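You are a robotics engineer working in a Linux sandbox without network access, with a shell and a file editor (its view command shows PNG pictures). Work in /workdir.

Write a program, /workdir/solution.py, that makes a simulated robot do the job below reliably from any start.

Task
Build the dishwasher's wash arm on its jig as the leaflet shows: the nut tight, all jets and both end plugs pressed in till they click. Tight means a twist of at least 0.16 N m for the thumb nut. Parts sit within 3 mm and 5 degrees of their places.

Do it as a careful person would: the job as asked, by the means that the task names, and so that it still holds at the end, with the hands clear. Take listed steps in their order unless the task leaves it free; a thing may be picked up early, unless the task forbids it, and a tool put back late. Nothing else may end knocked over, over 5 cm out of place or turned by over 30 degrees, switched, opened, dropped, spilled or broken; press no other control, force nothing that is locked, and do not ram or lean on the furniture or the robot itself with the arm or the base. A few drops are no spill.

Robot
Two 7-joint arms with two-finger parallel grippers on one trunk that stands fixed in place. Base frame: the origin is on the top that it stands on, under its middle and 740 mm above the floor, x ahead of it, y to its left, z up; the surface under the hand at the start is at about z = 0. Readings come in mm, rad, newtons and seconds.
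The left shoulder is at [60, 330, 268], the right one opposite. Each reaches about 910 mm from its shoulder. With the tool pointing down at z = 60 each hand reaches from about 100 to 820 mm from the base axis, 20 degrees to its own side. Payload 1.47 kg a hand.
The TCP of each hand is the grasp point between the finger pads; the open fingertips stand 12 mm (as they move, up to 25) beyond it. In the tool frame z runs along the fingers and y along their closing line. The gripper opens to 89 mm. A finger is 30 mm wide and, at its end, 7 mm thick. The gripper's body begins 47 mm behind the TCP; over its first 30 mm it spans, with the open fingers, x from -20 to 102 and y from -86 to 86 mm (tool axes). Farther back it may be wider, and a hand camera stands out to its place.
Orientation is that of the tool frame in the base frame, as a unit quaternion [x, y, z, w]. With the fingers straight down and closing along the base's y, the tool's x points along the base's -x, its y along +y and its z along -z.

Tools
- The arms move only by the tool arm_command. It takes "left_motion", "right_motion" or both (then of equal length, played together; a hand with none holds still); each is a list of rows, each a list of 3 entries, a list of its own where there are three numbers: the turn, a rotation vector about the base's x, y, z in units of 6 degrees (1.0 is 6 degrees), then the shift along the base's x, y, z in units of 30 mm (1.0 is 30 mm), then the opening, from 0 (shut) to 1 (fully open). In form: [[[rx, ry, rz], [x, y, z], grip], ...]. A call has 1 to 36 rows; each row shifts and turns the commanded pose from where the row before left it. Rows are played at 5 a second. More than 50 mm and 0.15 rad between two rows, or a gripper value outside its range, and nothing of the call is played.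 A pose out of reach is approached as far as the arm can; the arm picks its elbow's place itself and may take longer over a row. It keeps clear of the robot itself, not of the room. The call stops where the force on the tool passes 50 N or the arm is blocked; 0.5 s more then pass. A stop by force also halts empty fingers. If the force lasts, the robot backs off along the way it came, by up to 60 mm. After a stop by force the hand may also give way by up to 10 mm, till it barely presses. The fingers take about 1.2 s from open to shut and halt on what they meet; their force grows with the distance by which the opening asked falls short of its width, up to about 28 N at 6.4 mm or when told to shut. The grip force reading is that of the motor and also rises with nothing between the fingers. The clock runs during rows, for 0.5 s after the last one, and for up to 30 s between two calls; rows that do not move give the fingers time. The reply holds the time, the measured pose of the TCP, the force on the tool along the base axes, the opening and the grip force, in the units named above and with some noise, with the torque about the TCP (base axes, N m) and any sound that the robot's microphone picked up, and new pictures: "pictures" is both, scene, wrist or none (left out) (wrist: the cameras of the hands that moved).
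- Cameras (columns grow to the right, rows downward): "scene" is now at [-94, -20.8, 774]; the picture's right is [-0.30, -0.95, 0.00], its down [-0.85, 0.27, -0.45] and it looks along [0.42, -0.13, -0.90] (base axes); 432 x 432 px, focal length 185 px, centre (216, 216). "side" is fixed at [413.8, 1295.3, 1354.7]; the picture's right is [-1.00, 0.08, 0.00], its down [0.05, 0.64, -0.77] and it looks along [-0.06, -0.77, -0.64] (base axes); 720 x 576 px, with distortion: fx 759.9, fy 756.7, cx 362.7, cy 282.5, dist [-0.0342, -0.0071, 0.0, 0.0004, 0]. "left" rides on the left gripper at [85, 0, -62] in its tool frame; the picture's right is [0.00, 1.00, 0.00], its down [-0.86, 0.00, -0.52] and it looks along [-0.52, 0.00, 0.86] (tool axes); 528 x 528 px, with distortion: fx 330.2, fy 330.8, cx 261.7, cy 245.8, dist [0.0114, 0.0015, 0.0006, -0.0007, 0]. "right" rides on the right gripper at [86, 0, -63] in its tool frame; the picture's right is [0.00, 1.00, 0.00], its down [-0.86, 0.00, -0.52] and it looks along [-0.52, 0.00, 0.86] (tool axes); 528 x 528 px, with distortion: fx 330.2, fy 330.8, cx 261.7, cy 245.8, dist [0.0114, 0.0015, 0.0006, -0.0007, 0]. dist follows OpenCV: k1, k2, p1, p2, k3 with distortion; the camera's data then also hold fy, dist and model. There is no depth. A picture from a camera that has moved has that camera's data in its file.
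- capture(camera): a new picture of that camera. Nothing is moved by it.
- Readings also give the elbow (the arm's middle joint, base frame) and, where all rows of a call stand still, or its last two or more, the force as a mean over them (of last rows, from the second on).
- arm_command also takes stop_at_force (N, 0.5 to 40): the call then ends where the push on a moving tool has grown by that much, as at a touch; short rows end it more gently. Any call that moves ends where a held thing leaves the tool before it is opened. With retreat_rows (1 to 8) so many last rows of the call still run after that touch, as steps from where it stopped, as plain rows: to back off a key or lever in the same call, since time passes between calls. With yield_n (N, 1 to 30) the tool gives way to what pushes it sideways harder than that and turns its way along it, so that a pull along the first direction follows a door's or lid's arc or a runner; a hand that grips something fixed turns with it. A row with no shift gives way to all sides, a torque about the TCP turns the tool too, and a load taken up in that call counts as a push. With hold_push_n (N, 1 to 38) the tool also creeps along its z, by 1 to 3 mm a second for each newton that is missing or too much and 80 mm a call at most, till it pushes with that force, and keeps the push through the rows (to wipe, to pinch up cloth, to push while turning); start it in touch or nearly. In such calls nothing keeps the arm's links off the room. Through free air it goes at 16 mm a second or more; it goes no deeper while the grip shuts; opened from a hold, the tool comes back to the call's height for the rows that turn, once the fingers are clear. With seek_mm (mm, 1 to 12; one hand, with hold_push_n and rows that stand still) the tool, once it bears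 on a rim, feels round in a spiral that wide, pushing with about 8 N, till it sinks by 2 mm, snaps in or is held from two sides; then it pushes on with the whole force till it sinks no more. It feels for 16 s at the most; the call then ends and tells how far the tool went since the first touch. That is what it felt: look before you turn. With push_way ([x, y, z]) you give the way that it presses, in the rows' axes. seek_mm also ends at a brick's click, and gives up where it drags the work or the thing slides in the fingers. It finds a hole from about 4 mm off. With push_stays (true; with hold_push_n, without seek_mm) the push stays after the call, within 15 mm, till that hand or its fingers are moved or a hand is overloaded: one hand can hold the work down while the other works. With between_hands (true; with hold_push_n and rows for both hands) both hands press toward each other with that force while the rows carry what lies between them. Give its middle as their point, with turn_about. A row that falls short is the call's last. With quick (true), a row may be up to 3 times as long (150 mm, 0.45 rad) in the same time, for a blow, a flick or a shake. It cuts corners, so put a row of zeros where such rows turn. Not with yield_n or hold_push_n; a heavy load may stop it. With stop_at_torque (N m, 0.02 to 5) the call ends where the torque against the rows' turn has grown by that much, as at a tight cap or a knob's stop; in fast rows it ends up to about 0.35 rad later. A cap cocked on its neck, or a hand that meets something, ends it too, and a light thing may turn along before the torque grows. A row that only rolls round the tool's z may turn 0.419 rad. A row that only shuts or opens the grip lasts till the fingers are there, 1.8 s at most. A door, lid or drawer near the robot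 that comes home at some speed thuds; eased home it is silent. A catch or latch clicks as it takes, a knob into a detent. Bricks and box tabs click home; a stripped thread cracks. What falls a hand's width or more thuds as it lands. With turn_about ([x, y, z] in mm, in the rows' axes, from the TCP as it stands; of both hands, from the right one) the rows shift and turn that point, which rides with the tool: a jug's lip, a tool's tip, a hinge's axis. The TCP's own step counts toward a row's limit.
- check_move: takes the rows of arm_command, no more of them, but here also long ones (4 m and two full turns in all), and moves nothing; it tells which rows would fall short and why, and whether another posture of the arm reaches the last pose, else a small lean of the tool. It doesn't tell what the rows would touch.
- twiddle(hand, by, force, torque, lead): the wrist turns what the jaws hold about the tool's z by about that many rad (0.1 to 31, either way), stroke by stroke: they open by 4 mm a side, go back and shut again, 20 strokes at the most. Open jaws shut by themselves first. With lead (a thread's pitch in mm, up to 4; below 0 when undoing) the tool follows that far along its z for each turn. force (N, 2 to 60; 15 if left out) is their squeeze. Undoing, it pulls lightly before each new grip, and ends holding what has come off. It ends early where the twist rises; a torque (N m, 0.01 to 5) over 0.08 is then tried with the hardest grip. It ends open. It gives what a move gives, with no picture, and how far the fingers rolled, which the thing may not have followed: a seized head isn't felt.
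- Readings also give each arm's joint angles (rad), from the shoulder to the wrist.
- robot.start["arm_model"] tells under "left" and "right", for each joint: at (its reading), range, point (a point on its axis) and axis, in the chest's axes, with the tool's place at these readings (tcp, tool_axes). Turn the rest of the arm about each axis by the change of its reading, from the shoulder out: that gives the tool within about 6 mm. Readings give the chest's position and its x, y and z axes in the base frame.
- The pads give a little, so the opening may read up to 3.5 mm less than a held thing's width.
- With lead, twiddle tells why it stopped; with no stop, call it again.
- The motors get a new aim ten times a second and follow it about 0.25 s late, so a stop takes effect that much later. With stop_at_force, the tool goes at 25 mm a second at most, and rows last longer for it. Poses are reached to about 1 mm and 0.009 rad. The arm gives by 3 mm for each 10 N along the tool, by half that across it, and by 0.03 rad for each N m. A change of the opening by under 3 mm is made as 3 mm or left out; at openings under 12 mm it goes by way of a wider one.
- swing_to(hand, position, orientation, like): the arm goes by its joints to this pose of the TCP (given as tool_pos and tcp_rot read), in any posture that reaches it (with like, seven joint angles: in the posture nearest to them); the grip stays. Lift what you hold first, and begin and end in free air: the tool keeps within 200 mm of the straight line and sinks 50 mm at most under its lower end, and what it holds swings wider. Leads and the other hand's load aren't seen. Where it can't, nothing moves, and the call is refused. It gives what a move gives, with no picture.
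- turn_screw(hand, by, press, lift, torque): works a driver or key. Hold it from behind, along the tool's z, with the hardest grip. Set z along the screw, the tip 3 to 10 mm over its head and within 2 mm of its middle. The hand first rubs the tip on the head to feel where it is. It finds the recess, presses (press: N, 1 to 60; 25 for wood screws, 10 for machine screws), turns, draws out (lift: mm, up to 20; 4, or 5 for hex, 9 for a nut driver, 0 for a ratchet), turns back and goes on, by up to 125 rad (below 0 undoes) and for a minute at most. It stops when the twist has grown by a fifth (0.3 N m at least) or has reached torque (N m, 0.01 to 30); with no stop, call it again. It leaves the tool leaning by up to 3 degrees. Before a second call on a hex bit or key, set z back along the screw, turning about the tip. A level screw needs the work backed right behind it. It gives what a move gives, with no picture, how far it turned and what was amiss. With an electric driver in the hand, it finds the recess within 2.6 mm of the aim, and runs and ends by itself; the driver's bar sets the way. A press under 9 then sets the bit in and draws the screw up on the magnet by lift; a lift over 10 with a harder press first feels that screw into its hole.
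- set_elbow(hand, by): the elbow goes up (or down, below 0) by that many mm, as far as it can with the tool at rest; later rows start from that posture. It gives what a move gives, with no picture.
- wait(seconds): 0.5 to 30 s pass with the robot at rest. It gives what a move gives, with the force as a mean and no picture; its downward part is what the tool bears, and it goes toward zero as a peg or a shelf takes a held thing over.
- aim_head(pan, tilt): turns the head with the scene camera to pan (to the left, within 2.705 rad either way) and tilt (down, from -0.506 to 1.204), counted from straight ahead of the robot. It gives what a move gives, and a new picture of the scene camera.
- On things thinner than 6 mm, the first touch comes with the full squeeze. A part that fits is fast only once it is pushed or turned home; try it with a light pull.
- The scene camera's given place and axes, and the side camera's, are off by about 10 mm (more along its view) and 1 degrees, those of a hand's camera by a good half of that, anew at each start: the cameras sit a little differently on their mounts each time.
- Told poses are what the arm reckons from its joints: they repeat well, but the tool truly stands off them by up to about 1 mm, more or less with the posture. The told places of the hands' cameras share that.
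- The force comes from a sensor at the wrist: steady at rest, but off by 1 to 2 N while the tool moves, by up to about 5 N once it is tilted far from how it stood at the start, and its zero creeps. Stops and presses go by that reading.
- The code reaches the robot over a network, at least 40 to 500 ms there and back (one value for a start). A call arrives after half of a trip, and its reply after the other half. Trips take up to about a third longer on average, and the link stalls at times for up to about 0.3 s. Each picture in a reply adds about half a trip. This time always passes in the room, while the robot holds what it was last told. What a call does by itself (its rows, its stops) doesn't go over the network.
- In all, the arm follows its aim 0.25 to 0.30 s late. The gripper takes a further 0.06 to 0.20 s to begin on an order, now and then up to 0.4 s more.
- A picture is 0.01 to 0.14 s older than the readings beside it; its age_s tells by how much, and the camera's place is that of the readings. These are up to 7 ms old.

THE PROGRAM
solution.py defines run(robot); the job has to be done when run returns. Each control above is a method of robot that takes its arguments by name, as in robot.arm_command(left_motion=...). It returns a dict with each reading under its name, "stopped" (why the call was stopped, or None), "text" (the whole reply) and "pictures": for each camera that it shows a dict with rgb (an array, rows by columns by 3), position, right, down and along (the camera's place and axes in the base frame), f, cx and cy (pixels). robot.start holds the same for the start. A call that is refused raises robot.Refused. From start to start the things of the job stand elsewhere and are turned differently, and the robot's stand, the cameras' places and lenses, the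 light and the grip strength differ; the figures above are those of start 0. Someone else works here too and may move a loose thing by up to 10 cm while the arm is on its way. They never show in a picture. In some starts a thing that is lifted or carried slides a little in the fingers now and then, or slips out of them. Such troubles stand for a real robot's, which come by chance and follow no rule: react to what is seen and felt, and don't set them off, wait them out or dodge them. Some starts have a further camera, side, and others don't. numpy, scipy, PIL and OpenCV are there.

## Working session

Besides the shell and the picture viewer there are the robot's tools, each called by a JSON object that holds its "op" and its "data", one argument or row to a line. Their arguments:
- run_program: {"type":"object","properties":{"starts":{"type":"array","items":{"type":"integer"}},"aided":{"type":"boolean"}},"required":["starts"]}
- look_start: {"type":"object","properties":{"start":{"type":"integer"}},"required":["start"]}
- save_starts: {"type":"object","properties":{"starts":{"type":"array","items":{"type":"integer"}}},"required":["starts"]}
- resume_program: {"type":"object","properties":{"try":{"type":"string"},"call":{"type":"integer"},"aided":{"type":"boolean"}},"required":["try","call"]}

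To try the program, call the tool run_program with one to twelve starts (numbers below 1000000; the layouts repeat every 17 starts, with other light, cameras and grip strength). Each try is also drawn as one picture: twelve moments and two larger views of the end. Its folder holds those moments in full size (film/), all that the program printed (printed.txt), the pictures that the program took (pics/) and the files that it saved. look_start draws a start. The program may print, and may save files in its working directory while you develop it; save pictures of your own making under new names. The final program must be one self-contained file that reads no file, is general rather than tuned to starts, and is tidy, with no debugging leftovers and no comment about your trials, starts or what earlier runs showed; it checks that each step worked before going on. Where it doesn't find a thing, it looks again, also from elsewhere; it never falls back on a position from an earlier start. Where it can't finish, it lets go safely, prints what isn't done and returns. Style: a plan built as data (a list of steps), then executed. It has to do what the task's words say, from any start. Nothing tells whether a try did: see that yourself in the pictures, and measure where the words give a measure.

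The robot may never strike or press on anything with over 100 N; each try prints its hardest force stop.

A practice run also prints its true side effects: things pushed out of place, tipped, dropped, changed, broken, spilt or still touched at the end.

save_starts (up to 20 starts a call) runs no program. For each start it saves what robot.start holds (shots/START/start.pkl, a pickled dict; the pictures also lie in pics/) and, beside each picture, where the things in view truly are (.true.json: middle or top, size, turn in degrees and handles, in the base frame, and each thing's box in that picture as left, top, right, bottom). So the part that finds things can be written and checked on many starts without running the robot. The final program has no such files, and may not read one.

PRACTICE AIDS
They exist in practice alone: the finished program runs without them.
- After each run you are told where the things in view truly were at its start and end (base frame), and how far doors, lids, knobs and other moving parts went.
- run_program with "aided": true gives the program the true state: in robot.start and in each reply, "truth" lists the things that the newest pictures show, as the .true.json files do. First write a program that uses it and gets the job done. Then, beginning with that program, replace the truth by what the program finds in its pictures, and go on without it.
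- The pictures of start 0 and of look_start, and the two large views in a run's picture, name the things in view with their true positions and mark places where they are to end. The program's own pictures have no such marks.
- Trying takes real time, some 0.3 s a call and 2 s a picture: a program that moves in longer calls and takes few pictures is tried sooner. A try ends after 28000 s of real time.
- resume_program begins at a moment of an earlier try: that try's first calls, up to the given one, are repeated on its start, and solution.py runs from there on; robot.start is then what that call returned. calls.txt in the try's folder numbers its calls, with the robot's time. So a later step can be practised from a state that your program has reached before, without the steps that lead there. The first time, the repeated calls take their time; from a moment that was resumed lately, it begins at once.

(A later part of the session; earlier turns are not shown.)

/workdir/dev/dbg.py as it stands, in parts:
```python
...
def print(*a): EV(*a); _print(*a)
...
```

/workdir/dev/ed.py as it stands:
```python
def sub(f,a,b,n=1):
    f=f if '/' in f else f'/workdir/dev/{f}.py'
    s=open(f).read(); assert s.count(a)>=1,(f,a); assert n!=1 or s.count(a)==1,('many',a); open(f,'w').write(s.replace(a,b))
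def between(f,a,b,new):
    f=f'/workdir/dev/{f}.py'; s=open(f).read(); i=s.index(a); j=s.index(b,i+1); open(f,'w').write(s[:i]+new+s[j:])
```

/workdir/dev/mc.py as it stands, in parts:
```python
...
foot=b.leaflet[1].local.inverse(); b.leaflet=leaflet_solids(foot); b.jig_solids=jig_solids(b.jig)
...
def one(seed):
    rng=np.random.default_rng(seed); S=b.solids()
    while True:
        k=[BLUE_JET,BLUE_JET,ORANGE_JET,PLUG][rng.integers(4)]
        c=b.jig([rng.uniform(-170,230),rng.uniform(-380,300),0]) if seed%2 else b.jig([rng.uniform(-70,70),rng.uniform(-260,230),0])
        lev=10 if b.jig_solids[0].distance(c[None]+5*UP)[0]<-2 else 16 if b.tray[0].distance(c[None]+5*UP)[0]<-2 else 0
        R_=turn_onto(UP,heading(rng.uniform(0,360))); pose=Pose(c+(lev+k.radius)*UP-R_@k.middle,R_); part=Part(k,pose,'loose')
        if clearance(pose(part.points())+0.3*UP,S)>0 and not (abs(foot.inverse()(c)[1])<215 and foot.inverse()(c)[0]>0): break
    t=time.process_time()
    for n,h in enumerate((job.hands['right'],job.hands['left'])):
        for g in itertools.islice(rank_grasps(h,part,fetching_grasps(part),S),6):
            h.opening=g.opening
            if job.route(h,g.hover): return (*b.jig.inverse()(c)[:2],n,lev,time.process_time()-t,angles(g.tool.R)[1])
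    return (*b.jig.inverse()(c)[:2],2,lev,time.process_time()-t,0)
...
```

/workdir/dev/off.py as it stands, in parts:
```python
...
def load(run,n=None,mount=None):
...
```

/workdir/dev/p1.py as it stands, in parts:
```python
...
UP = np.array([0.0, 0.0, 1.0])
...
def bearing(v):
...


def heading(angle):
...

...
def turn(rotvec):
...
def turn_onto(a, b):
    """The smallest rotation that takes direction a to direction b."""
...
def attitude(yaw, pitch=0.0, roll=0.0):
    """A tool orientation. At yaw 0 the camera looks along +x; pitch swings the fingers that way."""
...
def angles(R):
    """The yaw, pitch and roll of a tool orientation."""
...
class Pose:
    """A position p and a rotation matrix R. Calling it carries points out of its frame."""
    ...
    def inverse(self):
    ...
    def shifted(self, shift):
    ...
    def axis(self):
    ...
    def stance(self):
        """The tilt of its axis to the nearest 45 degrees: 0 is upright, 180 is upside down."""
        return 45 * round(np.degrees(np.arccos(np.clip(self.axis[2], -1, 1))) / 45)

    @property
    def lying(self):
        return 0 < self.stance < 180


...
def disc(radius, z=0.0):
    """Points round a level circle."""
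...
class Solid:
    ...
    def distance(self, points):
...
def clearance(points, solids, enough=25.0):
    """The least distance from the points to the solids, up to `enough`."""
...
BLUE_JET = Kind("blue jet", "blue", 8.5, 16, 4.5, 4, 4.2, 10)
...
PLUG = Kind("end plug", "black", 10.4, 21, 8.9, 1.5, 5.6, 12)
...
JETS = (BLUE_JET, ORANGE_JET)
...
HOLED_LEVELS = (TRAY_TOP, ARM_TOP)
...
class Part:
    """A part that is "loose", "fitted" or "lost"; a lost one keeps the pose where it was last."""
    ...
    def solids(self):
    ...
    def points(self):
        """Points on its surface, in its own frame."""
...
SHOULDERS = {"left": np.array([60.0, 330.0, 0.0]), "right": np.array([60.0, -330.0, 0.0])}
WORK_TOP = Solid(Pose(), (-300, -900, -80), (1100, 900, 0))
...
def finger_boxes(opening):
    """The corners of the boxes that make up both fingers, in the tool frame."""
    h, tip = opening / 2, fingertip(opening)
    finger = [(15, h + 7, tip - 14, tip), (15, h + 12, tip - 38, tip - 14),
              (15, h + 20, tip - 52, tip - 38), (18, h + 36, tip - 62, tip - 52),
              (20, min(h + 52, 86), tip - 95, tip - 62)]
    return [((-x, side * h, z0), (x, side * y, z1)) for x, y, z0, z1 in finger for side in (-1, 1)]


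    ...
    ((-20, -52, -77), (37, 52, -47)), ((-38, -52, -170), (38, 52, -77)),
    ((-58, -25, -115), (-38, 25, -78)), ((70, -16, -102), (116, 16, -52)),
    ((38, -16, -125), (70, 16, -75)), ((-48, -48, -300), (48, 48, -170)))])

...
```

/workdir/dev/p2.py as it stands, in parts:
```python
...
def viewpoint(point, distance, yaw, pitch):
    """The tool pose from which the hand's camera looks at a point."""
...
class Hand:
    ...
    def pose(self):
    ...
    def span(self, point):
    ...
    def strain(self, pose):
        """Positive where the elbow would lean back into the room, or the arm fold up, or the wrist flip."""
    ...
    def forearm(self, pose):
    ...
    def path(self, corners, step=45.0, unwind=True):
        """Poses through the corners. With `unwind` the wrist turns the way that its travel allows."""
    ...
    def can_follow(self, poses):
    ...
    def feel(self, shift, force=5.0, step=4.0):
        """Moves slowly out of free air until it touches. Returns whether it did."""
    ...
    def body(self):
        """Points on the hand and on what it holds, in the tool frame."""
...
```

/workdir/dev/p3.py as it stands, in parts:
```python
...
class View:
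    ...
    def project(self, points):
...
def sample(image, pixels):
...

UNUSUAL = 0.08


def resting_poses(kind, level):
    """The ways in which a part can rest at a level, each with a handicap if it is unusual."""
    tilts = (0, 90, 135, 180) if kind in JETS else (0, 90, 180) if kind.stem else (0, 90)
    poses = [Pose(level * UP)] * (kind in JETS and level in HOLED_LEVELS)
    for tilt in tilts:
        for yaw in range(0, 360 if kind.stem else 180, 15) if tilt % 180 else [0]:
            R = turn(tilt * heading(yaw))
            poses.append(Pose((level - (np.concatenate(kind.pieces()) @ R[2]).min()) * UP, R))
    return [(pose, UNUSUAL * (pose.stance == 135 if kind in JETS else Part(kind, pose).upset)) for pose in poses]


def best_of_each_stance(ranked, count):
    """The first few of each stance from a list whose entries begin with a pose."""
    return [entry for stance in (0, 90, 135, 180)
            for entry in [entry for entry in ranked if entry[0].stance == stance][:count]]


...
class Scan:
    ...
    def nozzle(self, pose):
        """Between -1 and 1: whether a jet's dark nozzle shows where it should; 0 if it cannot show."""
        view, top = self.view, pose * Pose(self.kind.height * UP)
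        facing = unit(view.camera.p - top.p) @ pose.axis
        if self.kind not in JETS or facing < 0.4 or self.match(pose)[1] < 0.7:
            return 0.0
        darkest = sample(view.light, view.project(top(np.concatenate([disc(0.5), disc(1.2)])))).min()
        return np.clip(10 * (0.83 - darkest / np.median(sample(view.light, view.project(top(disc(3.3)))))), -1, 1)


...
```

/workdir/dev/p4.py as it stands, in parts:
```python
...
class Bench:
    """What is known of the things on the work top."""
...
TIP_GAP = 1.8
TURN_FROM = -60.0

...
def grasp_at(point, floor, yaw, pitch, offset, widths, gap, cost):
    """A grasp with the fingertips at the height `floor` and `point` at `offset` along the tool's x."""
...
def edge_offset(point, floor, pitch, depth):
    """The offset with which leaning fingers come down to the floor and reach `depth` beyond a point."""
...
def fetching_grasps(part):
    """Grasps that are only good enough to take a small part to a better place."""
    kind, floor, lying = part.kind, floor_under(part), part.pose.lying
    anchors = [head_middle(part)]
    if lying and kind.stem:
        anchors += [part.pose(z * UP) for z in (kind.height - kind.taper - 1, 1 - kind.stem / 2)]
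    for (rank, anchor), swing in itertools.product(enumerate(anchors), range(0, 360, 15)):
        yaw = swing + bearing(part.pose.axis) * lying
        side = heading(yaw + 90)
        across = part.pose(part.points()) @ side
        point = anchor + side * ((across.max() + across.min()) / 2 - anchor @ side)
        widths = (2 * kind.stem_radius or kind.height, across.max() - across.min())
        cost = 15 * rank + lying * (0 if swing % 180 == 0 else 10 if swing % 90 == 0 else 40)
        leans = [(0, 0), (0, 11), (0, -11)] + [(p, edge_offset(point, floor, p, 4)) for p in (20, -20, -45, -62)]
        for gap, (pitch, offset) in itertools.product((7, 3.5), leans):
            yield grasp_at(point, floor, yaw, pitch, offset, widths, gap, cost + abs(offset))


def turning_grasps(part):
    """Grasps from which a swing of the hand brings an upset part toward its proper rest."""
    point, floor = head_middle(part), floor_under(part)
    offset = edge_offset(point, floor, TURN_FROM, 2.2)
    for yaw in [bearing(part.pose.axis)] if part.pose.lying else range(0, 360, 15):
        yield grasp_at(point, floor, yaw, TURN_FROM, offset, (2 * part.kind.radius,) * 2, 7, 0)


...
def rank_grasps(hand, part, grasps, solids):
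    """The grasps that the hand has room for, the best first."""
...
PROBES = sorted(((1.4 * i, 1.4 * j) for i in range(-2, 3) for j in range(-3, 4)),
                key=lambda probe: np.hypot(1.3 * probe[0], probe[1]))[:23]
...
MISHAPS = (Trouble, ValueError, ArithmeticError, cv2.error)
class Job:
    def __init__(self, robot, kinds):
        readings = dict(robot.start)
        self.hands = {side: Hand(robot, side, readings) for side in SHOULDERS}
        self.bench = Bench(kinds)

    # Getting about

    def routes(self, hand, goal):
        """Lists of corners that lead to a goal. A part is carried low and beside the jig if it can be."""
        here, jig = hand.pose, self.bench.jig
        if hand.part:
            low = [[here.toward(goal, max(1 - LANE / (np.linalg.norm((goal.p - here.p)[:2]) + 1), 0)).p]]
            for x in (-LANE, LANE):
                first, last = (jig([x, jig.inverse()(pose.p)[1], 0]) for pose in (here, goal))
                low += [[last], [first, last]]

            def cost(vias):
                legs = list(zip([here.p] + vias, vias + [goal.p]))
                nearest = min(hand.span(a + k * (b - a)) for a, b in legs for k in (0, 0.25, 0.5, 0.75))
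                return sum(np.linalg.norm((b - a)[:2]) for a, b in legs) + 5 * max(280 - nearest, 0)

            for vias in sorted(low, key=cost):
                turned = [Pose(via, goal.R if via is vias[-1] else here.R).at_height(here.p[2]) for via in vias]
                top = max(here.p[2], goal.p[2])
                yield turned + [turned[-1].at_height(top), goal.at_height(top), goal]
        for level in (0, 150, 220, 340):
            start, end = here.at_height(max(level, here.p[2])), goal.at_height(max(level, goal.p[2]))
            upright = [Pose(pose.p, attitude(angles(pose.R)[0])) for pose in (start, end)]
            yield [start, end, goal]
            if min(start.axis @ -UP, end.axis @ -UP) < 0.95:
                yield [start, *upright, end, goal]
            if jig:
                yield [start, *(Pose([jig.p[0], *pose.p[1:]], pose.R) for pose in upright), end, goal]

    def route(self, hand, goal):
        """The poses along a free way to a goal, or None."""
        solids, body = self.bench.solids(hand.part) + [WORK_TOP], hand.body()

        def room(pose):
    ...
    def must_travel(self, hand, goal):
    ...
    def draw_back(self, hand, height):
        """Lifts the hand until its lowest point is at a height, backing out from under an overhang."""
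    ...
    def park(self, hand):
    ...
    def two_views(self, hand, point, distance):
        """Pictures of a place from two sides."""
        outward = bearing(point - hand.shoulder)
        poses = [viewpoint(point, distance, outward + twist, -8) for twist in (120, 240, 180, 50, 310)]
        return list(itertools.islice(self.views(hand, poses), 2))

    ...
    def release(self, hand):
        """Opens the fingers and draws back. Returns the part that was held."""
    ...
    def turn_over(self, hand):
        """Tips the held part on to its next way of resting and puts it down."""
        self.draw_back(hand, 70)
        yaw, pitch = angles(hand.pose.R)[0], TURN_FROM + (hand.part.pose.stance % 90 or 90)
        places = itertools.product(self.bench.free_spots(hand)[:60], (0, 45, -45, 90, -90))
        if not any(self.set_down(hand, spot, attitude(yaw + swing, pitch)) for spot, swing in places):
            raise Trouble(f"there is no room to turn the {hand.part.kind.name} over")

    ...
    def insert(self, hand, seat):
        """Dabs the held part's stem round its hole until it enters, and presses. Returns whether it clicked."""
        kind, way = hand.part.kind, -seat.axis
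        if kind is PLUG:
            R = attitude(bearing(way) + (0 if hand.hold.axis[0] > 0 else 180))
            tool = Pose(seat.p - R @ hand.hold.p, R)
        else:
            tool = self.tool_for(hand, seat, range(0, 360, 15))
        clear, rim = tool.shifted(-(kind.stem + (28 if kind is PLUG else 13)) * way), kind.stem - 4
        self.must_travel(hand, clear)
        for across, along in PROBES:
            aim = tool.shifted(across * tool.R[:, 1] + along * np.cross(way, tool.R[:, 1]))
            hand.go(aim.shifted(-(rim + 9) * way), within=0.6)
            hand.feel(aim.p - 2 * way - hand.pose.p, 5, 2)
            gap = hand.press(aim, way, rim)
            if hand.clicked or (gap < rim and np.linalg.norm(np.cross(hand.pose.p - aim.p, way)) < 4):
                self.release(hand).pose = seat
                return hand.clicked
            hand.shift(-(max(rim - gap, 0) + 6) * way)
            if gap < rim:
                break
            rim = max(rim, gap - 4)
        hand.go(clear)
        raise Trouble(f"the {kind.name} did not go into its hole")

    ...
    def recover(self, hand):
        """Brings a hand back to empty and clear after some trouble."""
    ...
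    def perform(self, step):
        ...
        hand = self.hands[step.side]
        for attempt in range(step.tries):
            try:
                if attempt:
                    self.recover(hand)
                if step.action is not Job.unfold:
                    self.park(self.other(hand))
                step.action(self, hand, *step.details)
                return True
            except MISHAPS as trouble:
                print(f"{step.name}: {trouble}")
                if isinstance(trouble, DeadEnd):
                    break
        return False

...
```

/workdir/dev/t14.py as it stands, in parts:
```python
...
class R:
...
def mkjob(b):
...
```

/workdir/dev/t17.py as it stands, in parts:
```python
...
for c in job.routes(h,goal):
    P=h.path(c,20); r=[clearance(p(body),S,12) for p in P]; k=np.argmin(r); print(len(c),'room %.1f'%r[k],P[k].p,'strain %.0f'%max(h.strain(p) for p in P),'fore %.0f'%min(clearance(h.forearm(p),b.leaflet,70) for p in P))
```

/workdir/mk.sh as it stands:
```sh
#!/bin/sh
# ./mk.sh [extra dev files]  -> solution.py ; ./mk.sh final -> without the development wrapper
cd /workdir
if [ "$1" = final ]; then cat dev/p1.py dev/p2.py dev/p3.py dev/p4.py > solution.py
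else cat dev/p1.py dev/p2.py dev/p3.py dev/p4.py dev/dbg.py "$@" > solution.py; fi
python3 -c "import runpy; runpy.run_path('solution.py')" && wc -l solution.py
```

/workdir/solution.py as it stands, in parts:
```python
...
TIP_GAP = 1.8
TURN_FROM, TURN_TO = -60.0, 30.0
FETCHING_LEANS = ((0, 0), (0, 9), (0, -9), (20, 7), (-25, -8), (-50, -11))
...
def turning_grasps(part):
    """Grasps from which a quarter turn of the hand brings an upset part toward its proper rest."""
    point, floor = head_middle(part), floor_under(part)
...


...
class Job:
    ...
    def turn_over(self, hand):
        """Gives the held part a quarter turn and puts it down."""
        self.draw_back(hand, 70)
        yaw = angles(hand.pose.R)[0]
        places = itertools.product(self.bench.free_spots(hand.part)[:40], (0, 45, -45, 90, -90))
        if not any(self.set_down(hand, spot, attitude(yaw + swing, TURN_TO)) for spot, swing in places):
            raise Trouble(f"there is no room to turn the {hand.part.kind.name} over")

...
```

```bash
cd /workdir && python3 - <<'E'
exec(open('/workdir/dev/ed.py').read())
sub('p1','''        """The tilt of its axis to the nearest 45 degrees: 0 is upright, 180 is upside down."""
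        return 45 * round(np.degrees(np.arccos(np.clip(self.axis[2], -1, 1))) / 45)

    @property
    def lying(self):
        return 0 < self.stance < 180
''','''        """The tilt of its axis to the nearest quarter turn: 0 is upright, 180 is upside down."""
        return 90 * round(np.degrees(np.arccos(np.clip(self.axis[2], -1, 1))) / 90)

    @property
    def lying(self):
        return self.stance == 90
''')
sub('p3','''
UNUSUAL = 0.08

''','')
between('p3','def resting_poses','def best_of_each','''def resting_poses(kind, level):
    """The ways in which a part can rest at a level, each with a handicap if it is unusual."""
    poses = [Pose((level + kind.stem) * UP)]
    if kind.stem:
        poses.append(Pose((level + kind.height) * UP, turn([180, 0, 0])))
    if kind in JETS and level in HOLED_LEVELS:
        poses.append(Pose(level * UP))
    poses += [Pose((level + kind.radius) * UP, turn_onto(UP, heading(yaw)))
              for yaw in range(0, 360 if kind.stem else 180, 15)]
    return [(pose, 0.08 * (Part(kind, pose).upset and kind not in JETS)) for pose in poses]


''')
sub('p3','(0, 90, 135, 180)\n','(0, 90, 180)\n')
sub('p3','''        darkest = sample(view.light, view.project(top(np.concatenate([disc(0.5), disc(1.2)])))).min()
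        return np.clip(10 * (0.83 - darkest / np.median(sample(view.light, view.project(top(disc(3.3)))))), -1, 1)
''','''        inner, outer, around = (sample(view.light, view.project(top(disc(r)))) for r in (0.5, 1.2, 3.3))
        return np.clip(10 * (0.87 - min(*inner, *outer) / np.percentile(around, 15)), -1, 1)
''')
sub('p4','TURN_FROM = -60.0','TURN_FROM, TURN_TO = -60.0, 30.0')
sub('p4','''        """Tips the held part on to its next way of resting and puts it down."""
        self.draw_back(hand, 70)
        yaw, pitch = angles(hand.pose.R)[0], TURN_FROM + (hand.part.pose.stance % 90 or 90)
''','''        """Gives the held part a quarter turn and puts it down."""
        self.draw_back(hand, 70)
        yaw = angles(hand.pose.R)[0]
''')
sub('p4','attitude(yaw + swing, pitch)) for','attitude(yaw + swing, TURN_TO)) for')
sub('p4','from which a swing of the hand','from which a quarter turn of the hand')
s=open('/workdir/dev/mc.py').read()
s=s.replace('''        for g in itertools.islice(rank_grasps(h,part,fetching_grasps(part),S),6):''','''        G=sorted(fetching_grasps(part),key=lambda g:g.cost)
        for g in itertools.islice(itertools.chain.from_iterable(rank_grasps(h,part,G[a:b_],S) for a,b_ in ((0,12),(12,60),(60,250),(250,2000))),6):''')
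open('/workdir/dev/mc.py','w').write(s)
E
sed -n '/^# Small parts/,+3p' dev/p3.py; time OMP_NUM_THREADS=1 OPENBLAS_NUM_THREADS=1 timeout 550 python3 dev/mc.py 021_start54 600
```

```text
# Small parts are known by their colour and outline.

def resting_poses(kind, level):
    """The ways in which a part can rest at a level, each with a handicap if it is unusual."""
right/left/none [450  44 106] none on table 23 on plate 83 of 120 cpu 0.87 3.4 pitches (array([-62., -45., -20.,  -0.,  20.]), array([  5,   6,  70, 381,  32]))
real	4m25.914s
user	8m47.456s
sys	0m0.106s
```

View /workdir/v/a.png

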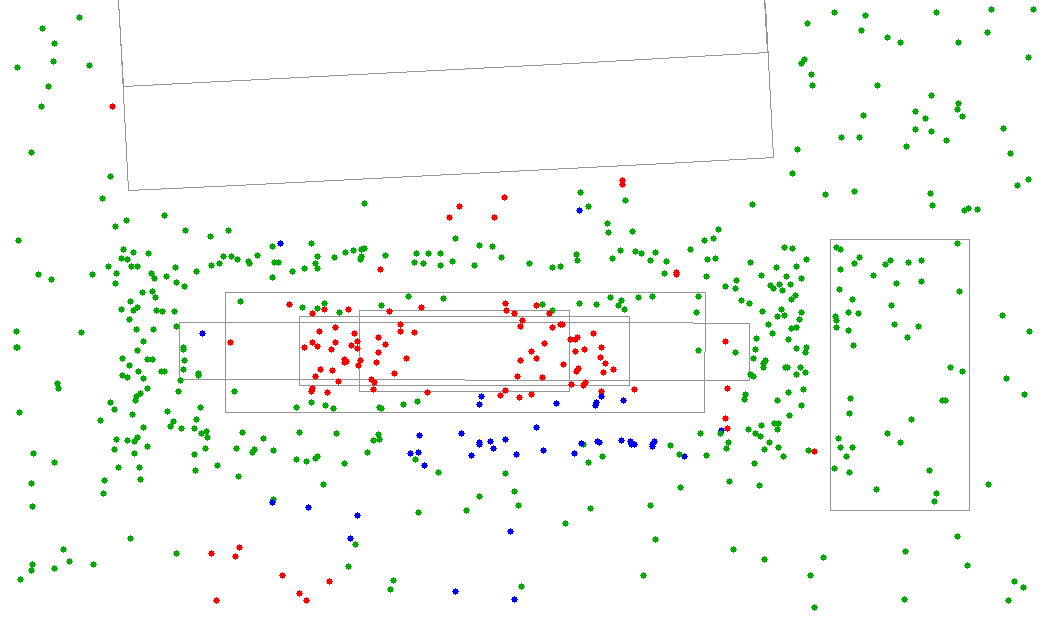

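```bash
cd /workdir && cat > /tmp/d.py <<'E'
exec(open('/workdir/dev/t14.py').read())
v=load(sorted(glob.glob(f'/workdir/runs/021_start54/v*.pkl'))[-1]); b=v.bench; job=mkjob(b)
for p in b.parts:
    if p.kind is PLUG: p.state='lost'
print([(s.local.inverse().p,s.radius) for s in b.clutter])
for xy,yaw in (((-135,150),40),((-160,110),100),((95,10),20),((100,-20),70),((112,-105),130),((52,-140),10),((-50,-175),60)):
    k=BLUE_JET; c=b.jig([*xy,0]); R_=turn_onto(UP,heading(yaw)); part=Part(k,Pose(c+k.radius*UP-R_@k.middle,R_),'loose'); S=b.solids()
    for h in job.hands.values():
        G=list(rank_grasps(h,part,fetching_grasps(part),S)); out=[]
        for g in G[:60:6]:
            h.opening=g.opening; out.append((*angles(g.tool.R)[:2].round().astype(int).tolist(),int(bool(job.route(h,g.hover))),round(clearance(h.forearm(g.hover),b.leaflet,99))))
        print(xy,h.side,len(G),out[:6])
E
python3 /tmp/d.py
```

```text
[(array([-112.28,  282.18,    0.  ]), 86.47103118896484), (array([350.11, 309.79,   0.  ]), 90.44013977050781), (array([-136.14,  444.79,    0.  ]), 69.52964782714844)]
(-135, 150) left 582 [(40, 0, 0, 99), (40, 0, 0, 99), (130, 0, 0, 99), (130, 0, 0, 99), (-140, 0, 0, 99), (-140, 0, 0, 99)]
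(-135, 150) right 555 [(-140, 0, 0, 99), (-140, 0, 0, 99), (-50, 0, 0, 99), (-140, 0, 0, 99), (-140, 0, 0, 99), (40, 0, 0, 99)]
(-160, 110) left 660 [(100, 0, 0, 99), (100, 0, 0, 99), (10, 0, 0, 99), (100, 0, 0, 99), (10, 0, 0, 99), (10, 0, 0, 99)]
(-160, 110) right 553 [(100, 0, 0, 99), (100, 0, 0, 99), (-170, 0, 0, 99), (100, 0, 0, 99), (100, 0, 0, 99), (-80, 20, 1, 99)]
(95, 10) left 0 []
(95, 10) right 0 []
(100, -20) left 0 []
(100, -20) right 0 []
(112, -105) left 0 []
(112, -105) right 0 []
(52, -140) left 0 []
(52, -140) right 0 []
(-50, -175) left 0 []
(-50, -175) right 0 []
```

```bash
cd /workdir && cat > /tmp/d.py <<'E'
exec(open('/workdir/dev/t14.py').read())
v=load(sorted(glob.glob(f'/workdir/runs/021_start54/v*.pkl'))[-1]); b=v.bench; job=mkjob(b)
for side in SHOULDERS:
  h=job.hands[side]; h.opening=40; goal=Pose([195,-50,118],attitude(130)); S=b.solids()+[WORK_TOP]; body=h.body()
  print(side,h.strain(goal),h.span(goal.p))
  for c in job.routes(h,goal):
    P=h.path(c,20); r=[clearance(p(body),S,12) for p in P]; k=np.argmin(r); j=np.argmin([s.distance(P[k](body)).min() for s in S]); print(len(c),'room %.1f'%r[k],j,P[k].p,angles(P[k].R),'strain %.0f'%max(h.strain(p) for p in P),'fore %.0f'%min(clearance(h.forearm(p),b.leaflet,70) for p in P), h.can_follow(P))
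print([(p.kind.name,p.state,p.pose.p) for p in b.parts if p.state!='fitted'])
E
python3 /tmp/d.py; ls start0/pics
```

```text
left -170.48262839335166 403.2679010285842
3 room 12.0 3 [400. 420. 340.] [90. -0.  0.] strain 17 fore 70 True
5 room 12.0 3 [400. 420. 340.] [90. -0.  0.] strain 24 fore 70 True
3 room 12.0 3 [400. 420. 340.] [90. -0.  0.] strain 18 fore 70 True
5 room 12.0 3 [400. 420. 340.] [90. -0.  0.] strain 24 fore 70 True
3 room 12.0 3 [400. 420. 340.] [90. -0.  0.] strain 18 fore 70 True
5 room 12.0 3 [400. 420. 340.] [90. -0.  0.] strain 22 fore 70 True
3 room 12.0 3 [400. 420. 340.] [90. -0.  0.] strain 13 fore 70 True
5 room 12.0 3 [400. 420. 340.] [90. -0.  0.] strain 18 fore 70 True
right -79.2350788696581 310.84562084739105
3 room 12.0 21 [ 480. -500.  340.] [90. -0.  0.] strain 20 fore 70 True
5 room 12.0 21 [ 480. -500.  340.] [90. -0.  0.] strain 24 fore 70 True
3 room 12.0 21 [ 480. -500.  340.] [90. -0.  0.] strain 26 fore 70 True
5 room 12.0 21 [ 480. -500.  340.] [90. -0.  0.] strain 25 fore 70 True
3 room 12.0 21 [ 480. -500.  340.] [90. -0.  0.] strain 32 fore 70 True
5 room 12.0 21 [ 480. -500.  340.] [90. -0.  0.] strain 24 fore 70 True
3 room 12.0 21 [ 480. -500.  340.] [90. -0.  0.] strain 25 fore 70 True
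5 room 12.0 21 [ 480. -500.  340.] [90. -0.  0.] strain 19 fore 70 True
[('end plug', 'lost', array([354.84, -19.4 ,  10.4 ]))]
000_left.json
000_left.png
000_right.json
000_right.png
000_scene.json
000_scene.png
000_side.json
000_side.png
```

```bash
cd /workdir && python3 - <<'E'
exec(open('/workdir/dev/ed.py').read())
sub('p1','''              (15, h + 20, tip - 52, tip - 38), (18, h + 36, tip - 62, tip - 52),
              (20, min(h + 52, 86), tip - 95, tip - 62)]''','''              (15, h + 20, tip - 52, tip - 38), (17, h + 33, tip - 60, tip - 52),
              (17, h + 43, tip - 67, tip - 60), (20, min(h + 52, 86), tip - 95, tip - 67)]''')
sub('p1','''((70, -16, -102), (116, 16, -52)),
    ((38, -16, -125), (70, 16, -75)),''','''((70, -15, -75), (104, 15, -55)),
    ((38, -16, -125), (70, 16, -75)), ((70, -15, -102), (116, 15, -75)),''')
sub('p4','''        leans = [(0, 0), (0, 11), (0, -11)] + [(p, edge_offset(point, floor, p, 4)) for p in (20, -20, -45, -62)]
        for gap, (pitch, offset) in itertools.product((7, 3.5), leans):
            yield grasp_at(point, floor, yaw, pitch, offset, widths, gap, cost + abs(offset))
''','''        styles = [(0, 0, 0), (0, 11, 0), (0, -11, 0), (0, 11, 3.5), (0, -11, 3.5), (-7, 0, 1.5)]
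        styles += [(pitch, edge_offset(point, floor, pitch, 4), 0) for pitch in (20, -20, -45, -62)]
        for gap, (pitch, offset, rise) in itertools.product((7, 3.5), styles):
            yield grasp_at(point, floor + rise, yaw, pitch, offset, widths, gap, cost + abs(offset) + 4 * rise)
''')
sub('p4','''            if jig:
                yield [start, *(Pose([jig.p[0], *pose.p[1:]], pose.R) for pose in upright), end, goal]
''','''            if jig:
                yield [start, *(Pose([jig.p[0], *pose.p[1:]], pose.R) for pose in upright), end, goal]
            nearest = min(hand.path([start, end]), key=lambda pose: hand.span(pose.p))
            outward = max(400 - hand.span(nearest.p), 0) * heading(bearing(nearest.p - hand.shoulder))
            yield [start, nearest.shifted(outward), end, goal]
''')
s=open('/workdir/dev/mc.py').read()
s=s.replace('''        lev=10 if''','''        yaw=rng.uniform(0,360)
        if seed%4==0: c=foot([-k.radius-0.5,rng.uniform(-200,200),0]); yaw=bearing(foot.R[:,1])+180*rng.integers(2)
        if seed%4==2: c=b.jig([rng.choice([-1,1])*(40.5+k.radius),rng.uniform(-160,160),0]); yaw=bearing(b.jig.R[:,1])+180*rng.integers(2)
        if seed%4==3: c=b.jig([rng.uniform(45,120),rng.uniform(-220,220),0])
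        lev=10 if''').replace('heading(rng.uniform(0,360))','heading(yaw)').replace("pose(part.points())+0.3*UP,S)>0 and","pose(part.points())+0.3*UP,S)>0 and lev!=10 and")
open('/workdir/dev/mc.py','w').write(s)
E
time OMP_NUM_THREADS=1 OPENBLAS_NUM_THREADS=1 timeout 570 python3 dev/mc.py 021_start54 360
```

```text
right/left/none [331  23   6] none on table 6 on plate 0 of 0 cpu 0.62 5.3 pitches (array([-45., -20.,  -7.,  -0.,  20.]), array([  2,  12,  23, 309,   8]))
real	1m54.461s
user	3m46.873s
sys	0m0.138s
```

View /workdir/v/a.png

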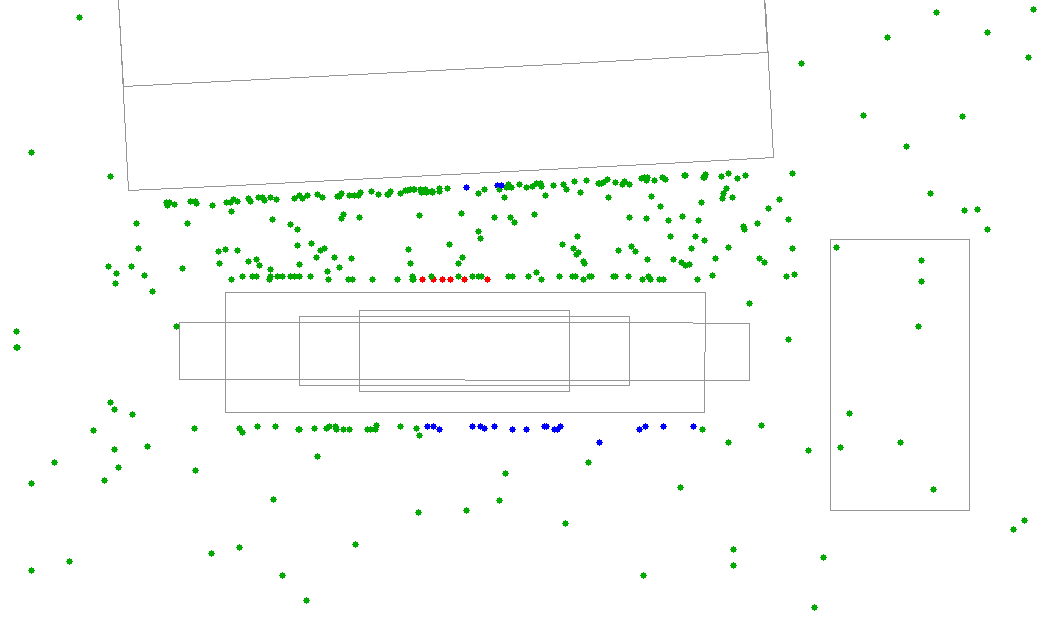

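```bash
cd /workdir && python3 - <<'E'
exec(open('/workdir/dev/ed.py').read())
sub('p4','''        self.must_travel(hand, clear)
        for across, along in PROBES:
''','''        self.must_travel(hand, clear)
        width = hand.width
        for across, along in PROBES:
''')
sub('p4','''            if gap < rim:
                break
            rim =''','''            if gap < rim or abs(hand.width - width) > 1.5 or abs(width - 2 * kind.radius) > 1.5:
                break
            rim =''')
sub('p4','''        outward = bearing(point - hand.shoulder)
        poses = [viewpoint(point, distance, outward + twist, -8)''','''        outward = bearing(point - hand.shoulder) + (0, 0, 35, -35, 70)[self.attempt % 5]
        poses = [viewpoint(point, distance, outward + twist, -8)''')
sub('p4','''        self.bench = Bench(kinds)
''','''        self.bench = Bench(kinds)
        self.attempt = 0
''')
sub('p4','''        for attempt in range(step.tries):
            try:
                if attempt:
''','''        for self.attempt in range(step.tries):
            try:
                if self.attempt:
''')
sub('p4','''                    self.recover(hand)
            with suppress(*MISHAPS):
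                self.park(hand)
''','''                    self.recover(hand)
            with suppress(*MISHAPS):
                if hand.part:
                    hand.feel(-hand.pose.p[2] * UP)
                    self.release(hand)
                self.park(hand)
''')
E
grep -h "gripped" runs/02*/log.txt | sed 's/\[.*w//; s/upset//' | awk '{w=$NF; $NF=""; k=$0; if(!(k in lo)||w<lo[k])lo[k]=w; if(w>hi[k])hi[k]=w} END{for(k in lo)print k,lo[k],hi[k]}'
sed -i "s/^CHANCE=.*/CHANCE={'blue jet':0.12,'orange jet':0.2,'bearing ring':0.15,'thumb nut':0.2,'end plug':0.4,'wash arm':0.6}/; s/^SEED=.*/SEED=3/" dev/inj.py; ./mk.sh dev/inj.py
```

```text
gripped orange jet  20.1 25.8
gripped blue jet  16.7 26.7
gripped bearing ring  30.3 32.0
gripped end plug  20.0 33.6
gripped wash arm  53.9 54.1
gripped thumb nut  34.7 36.0
1907 solution.py
```

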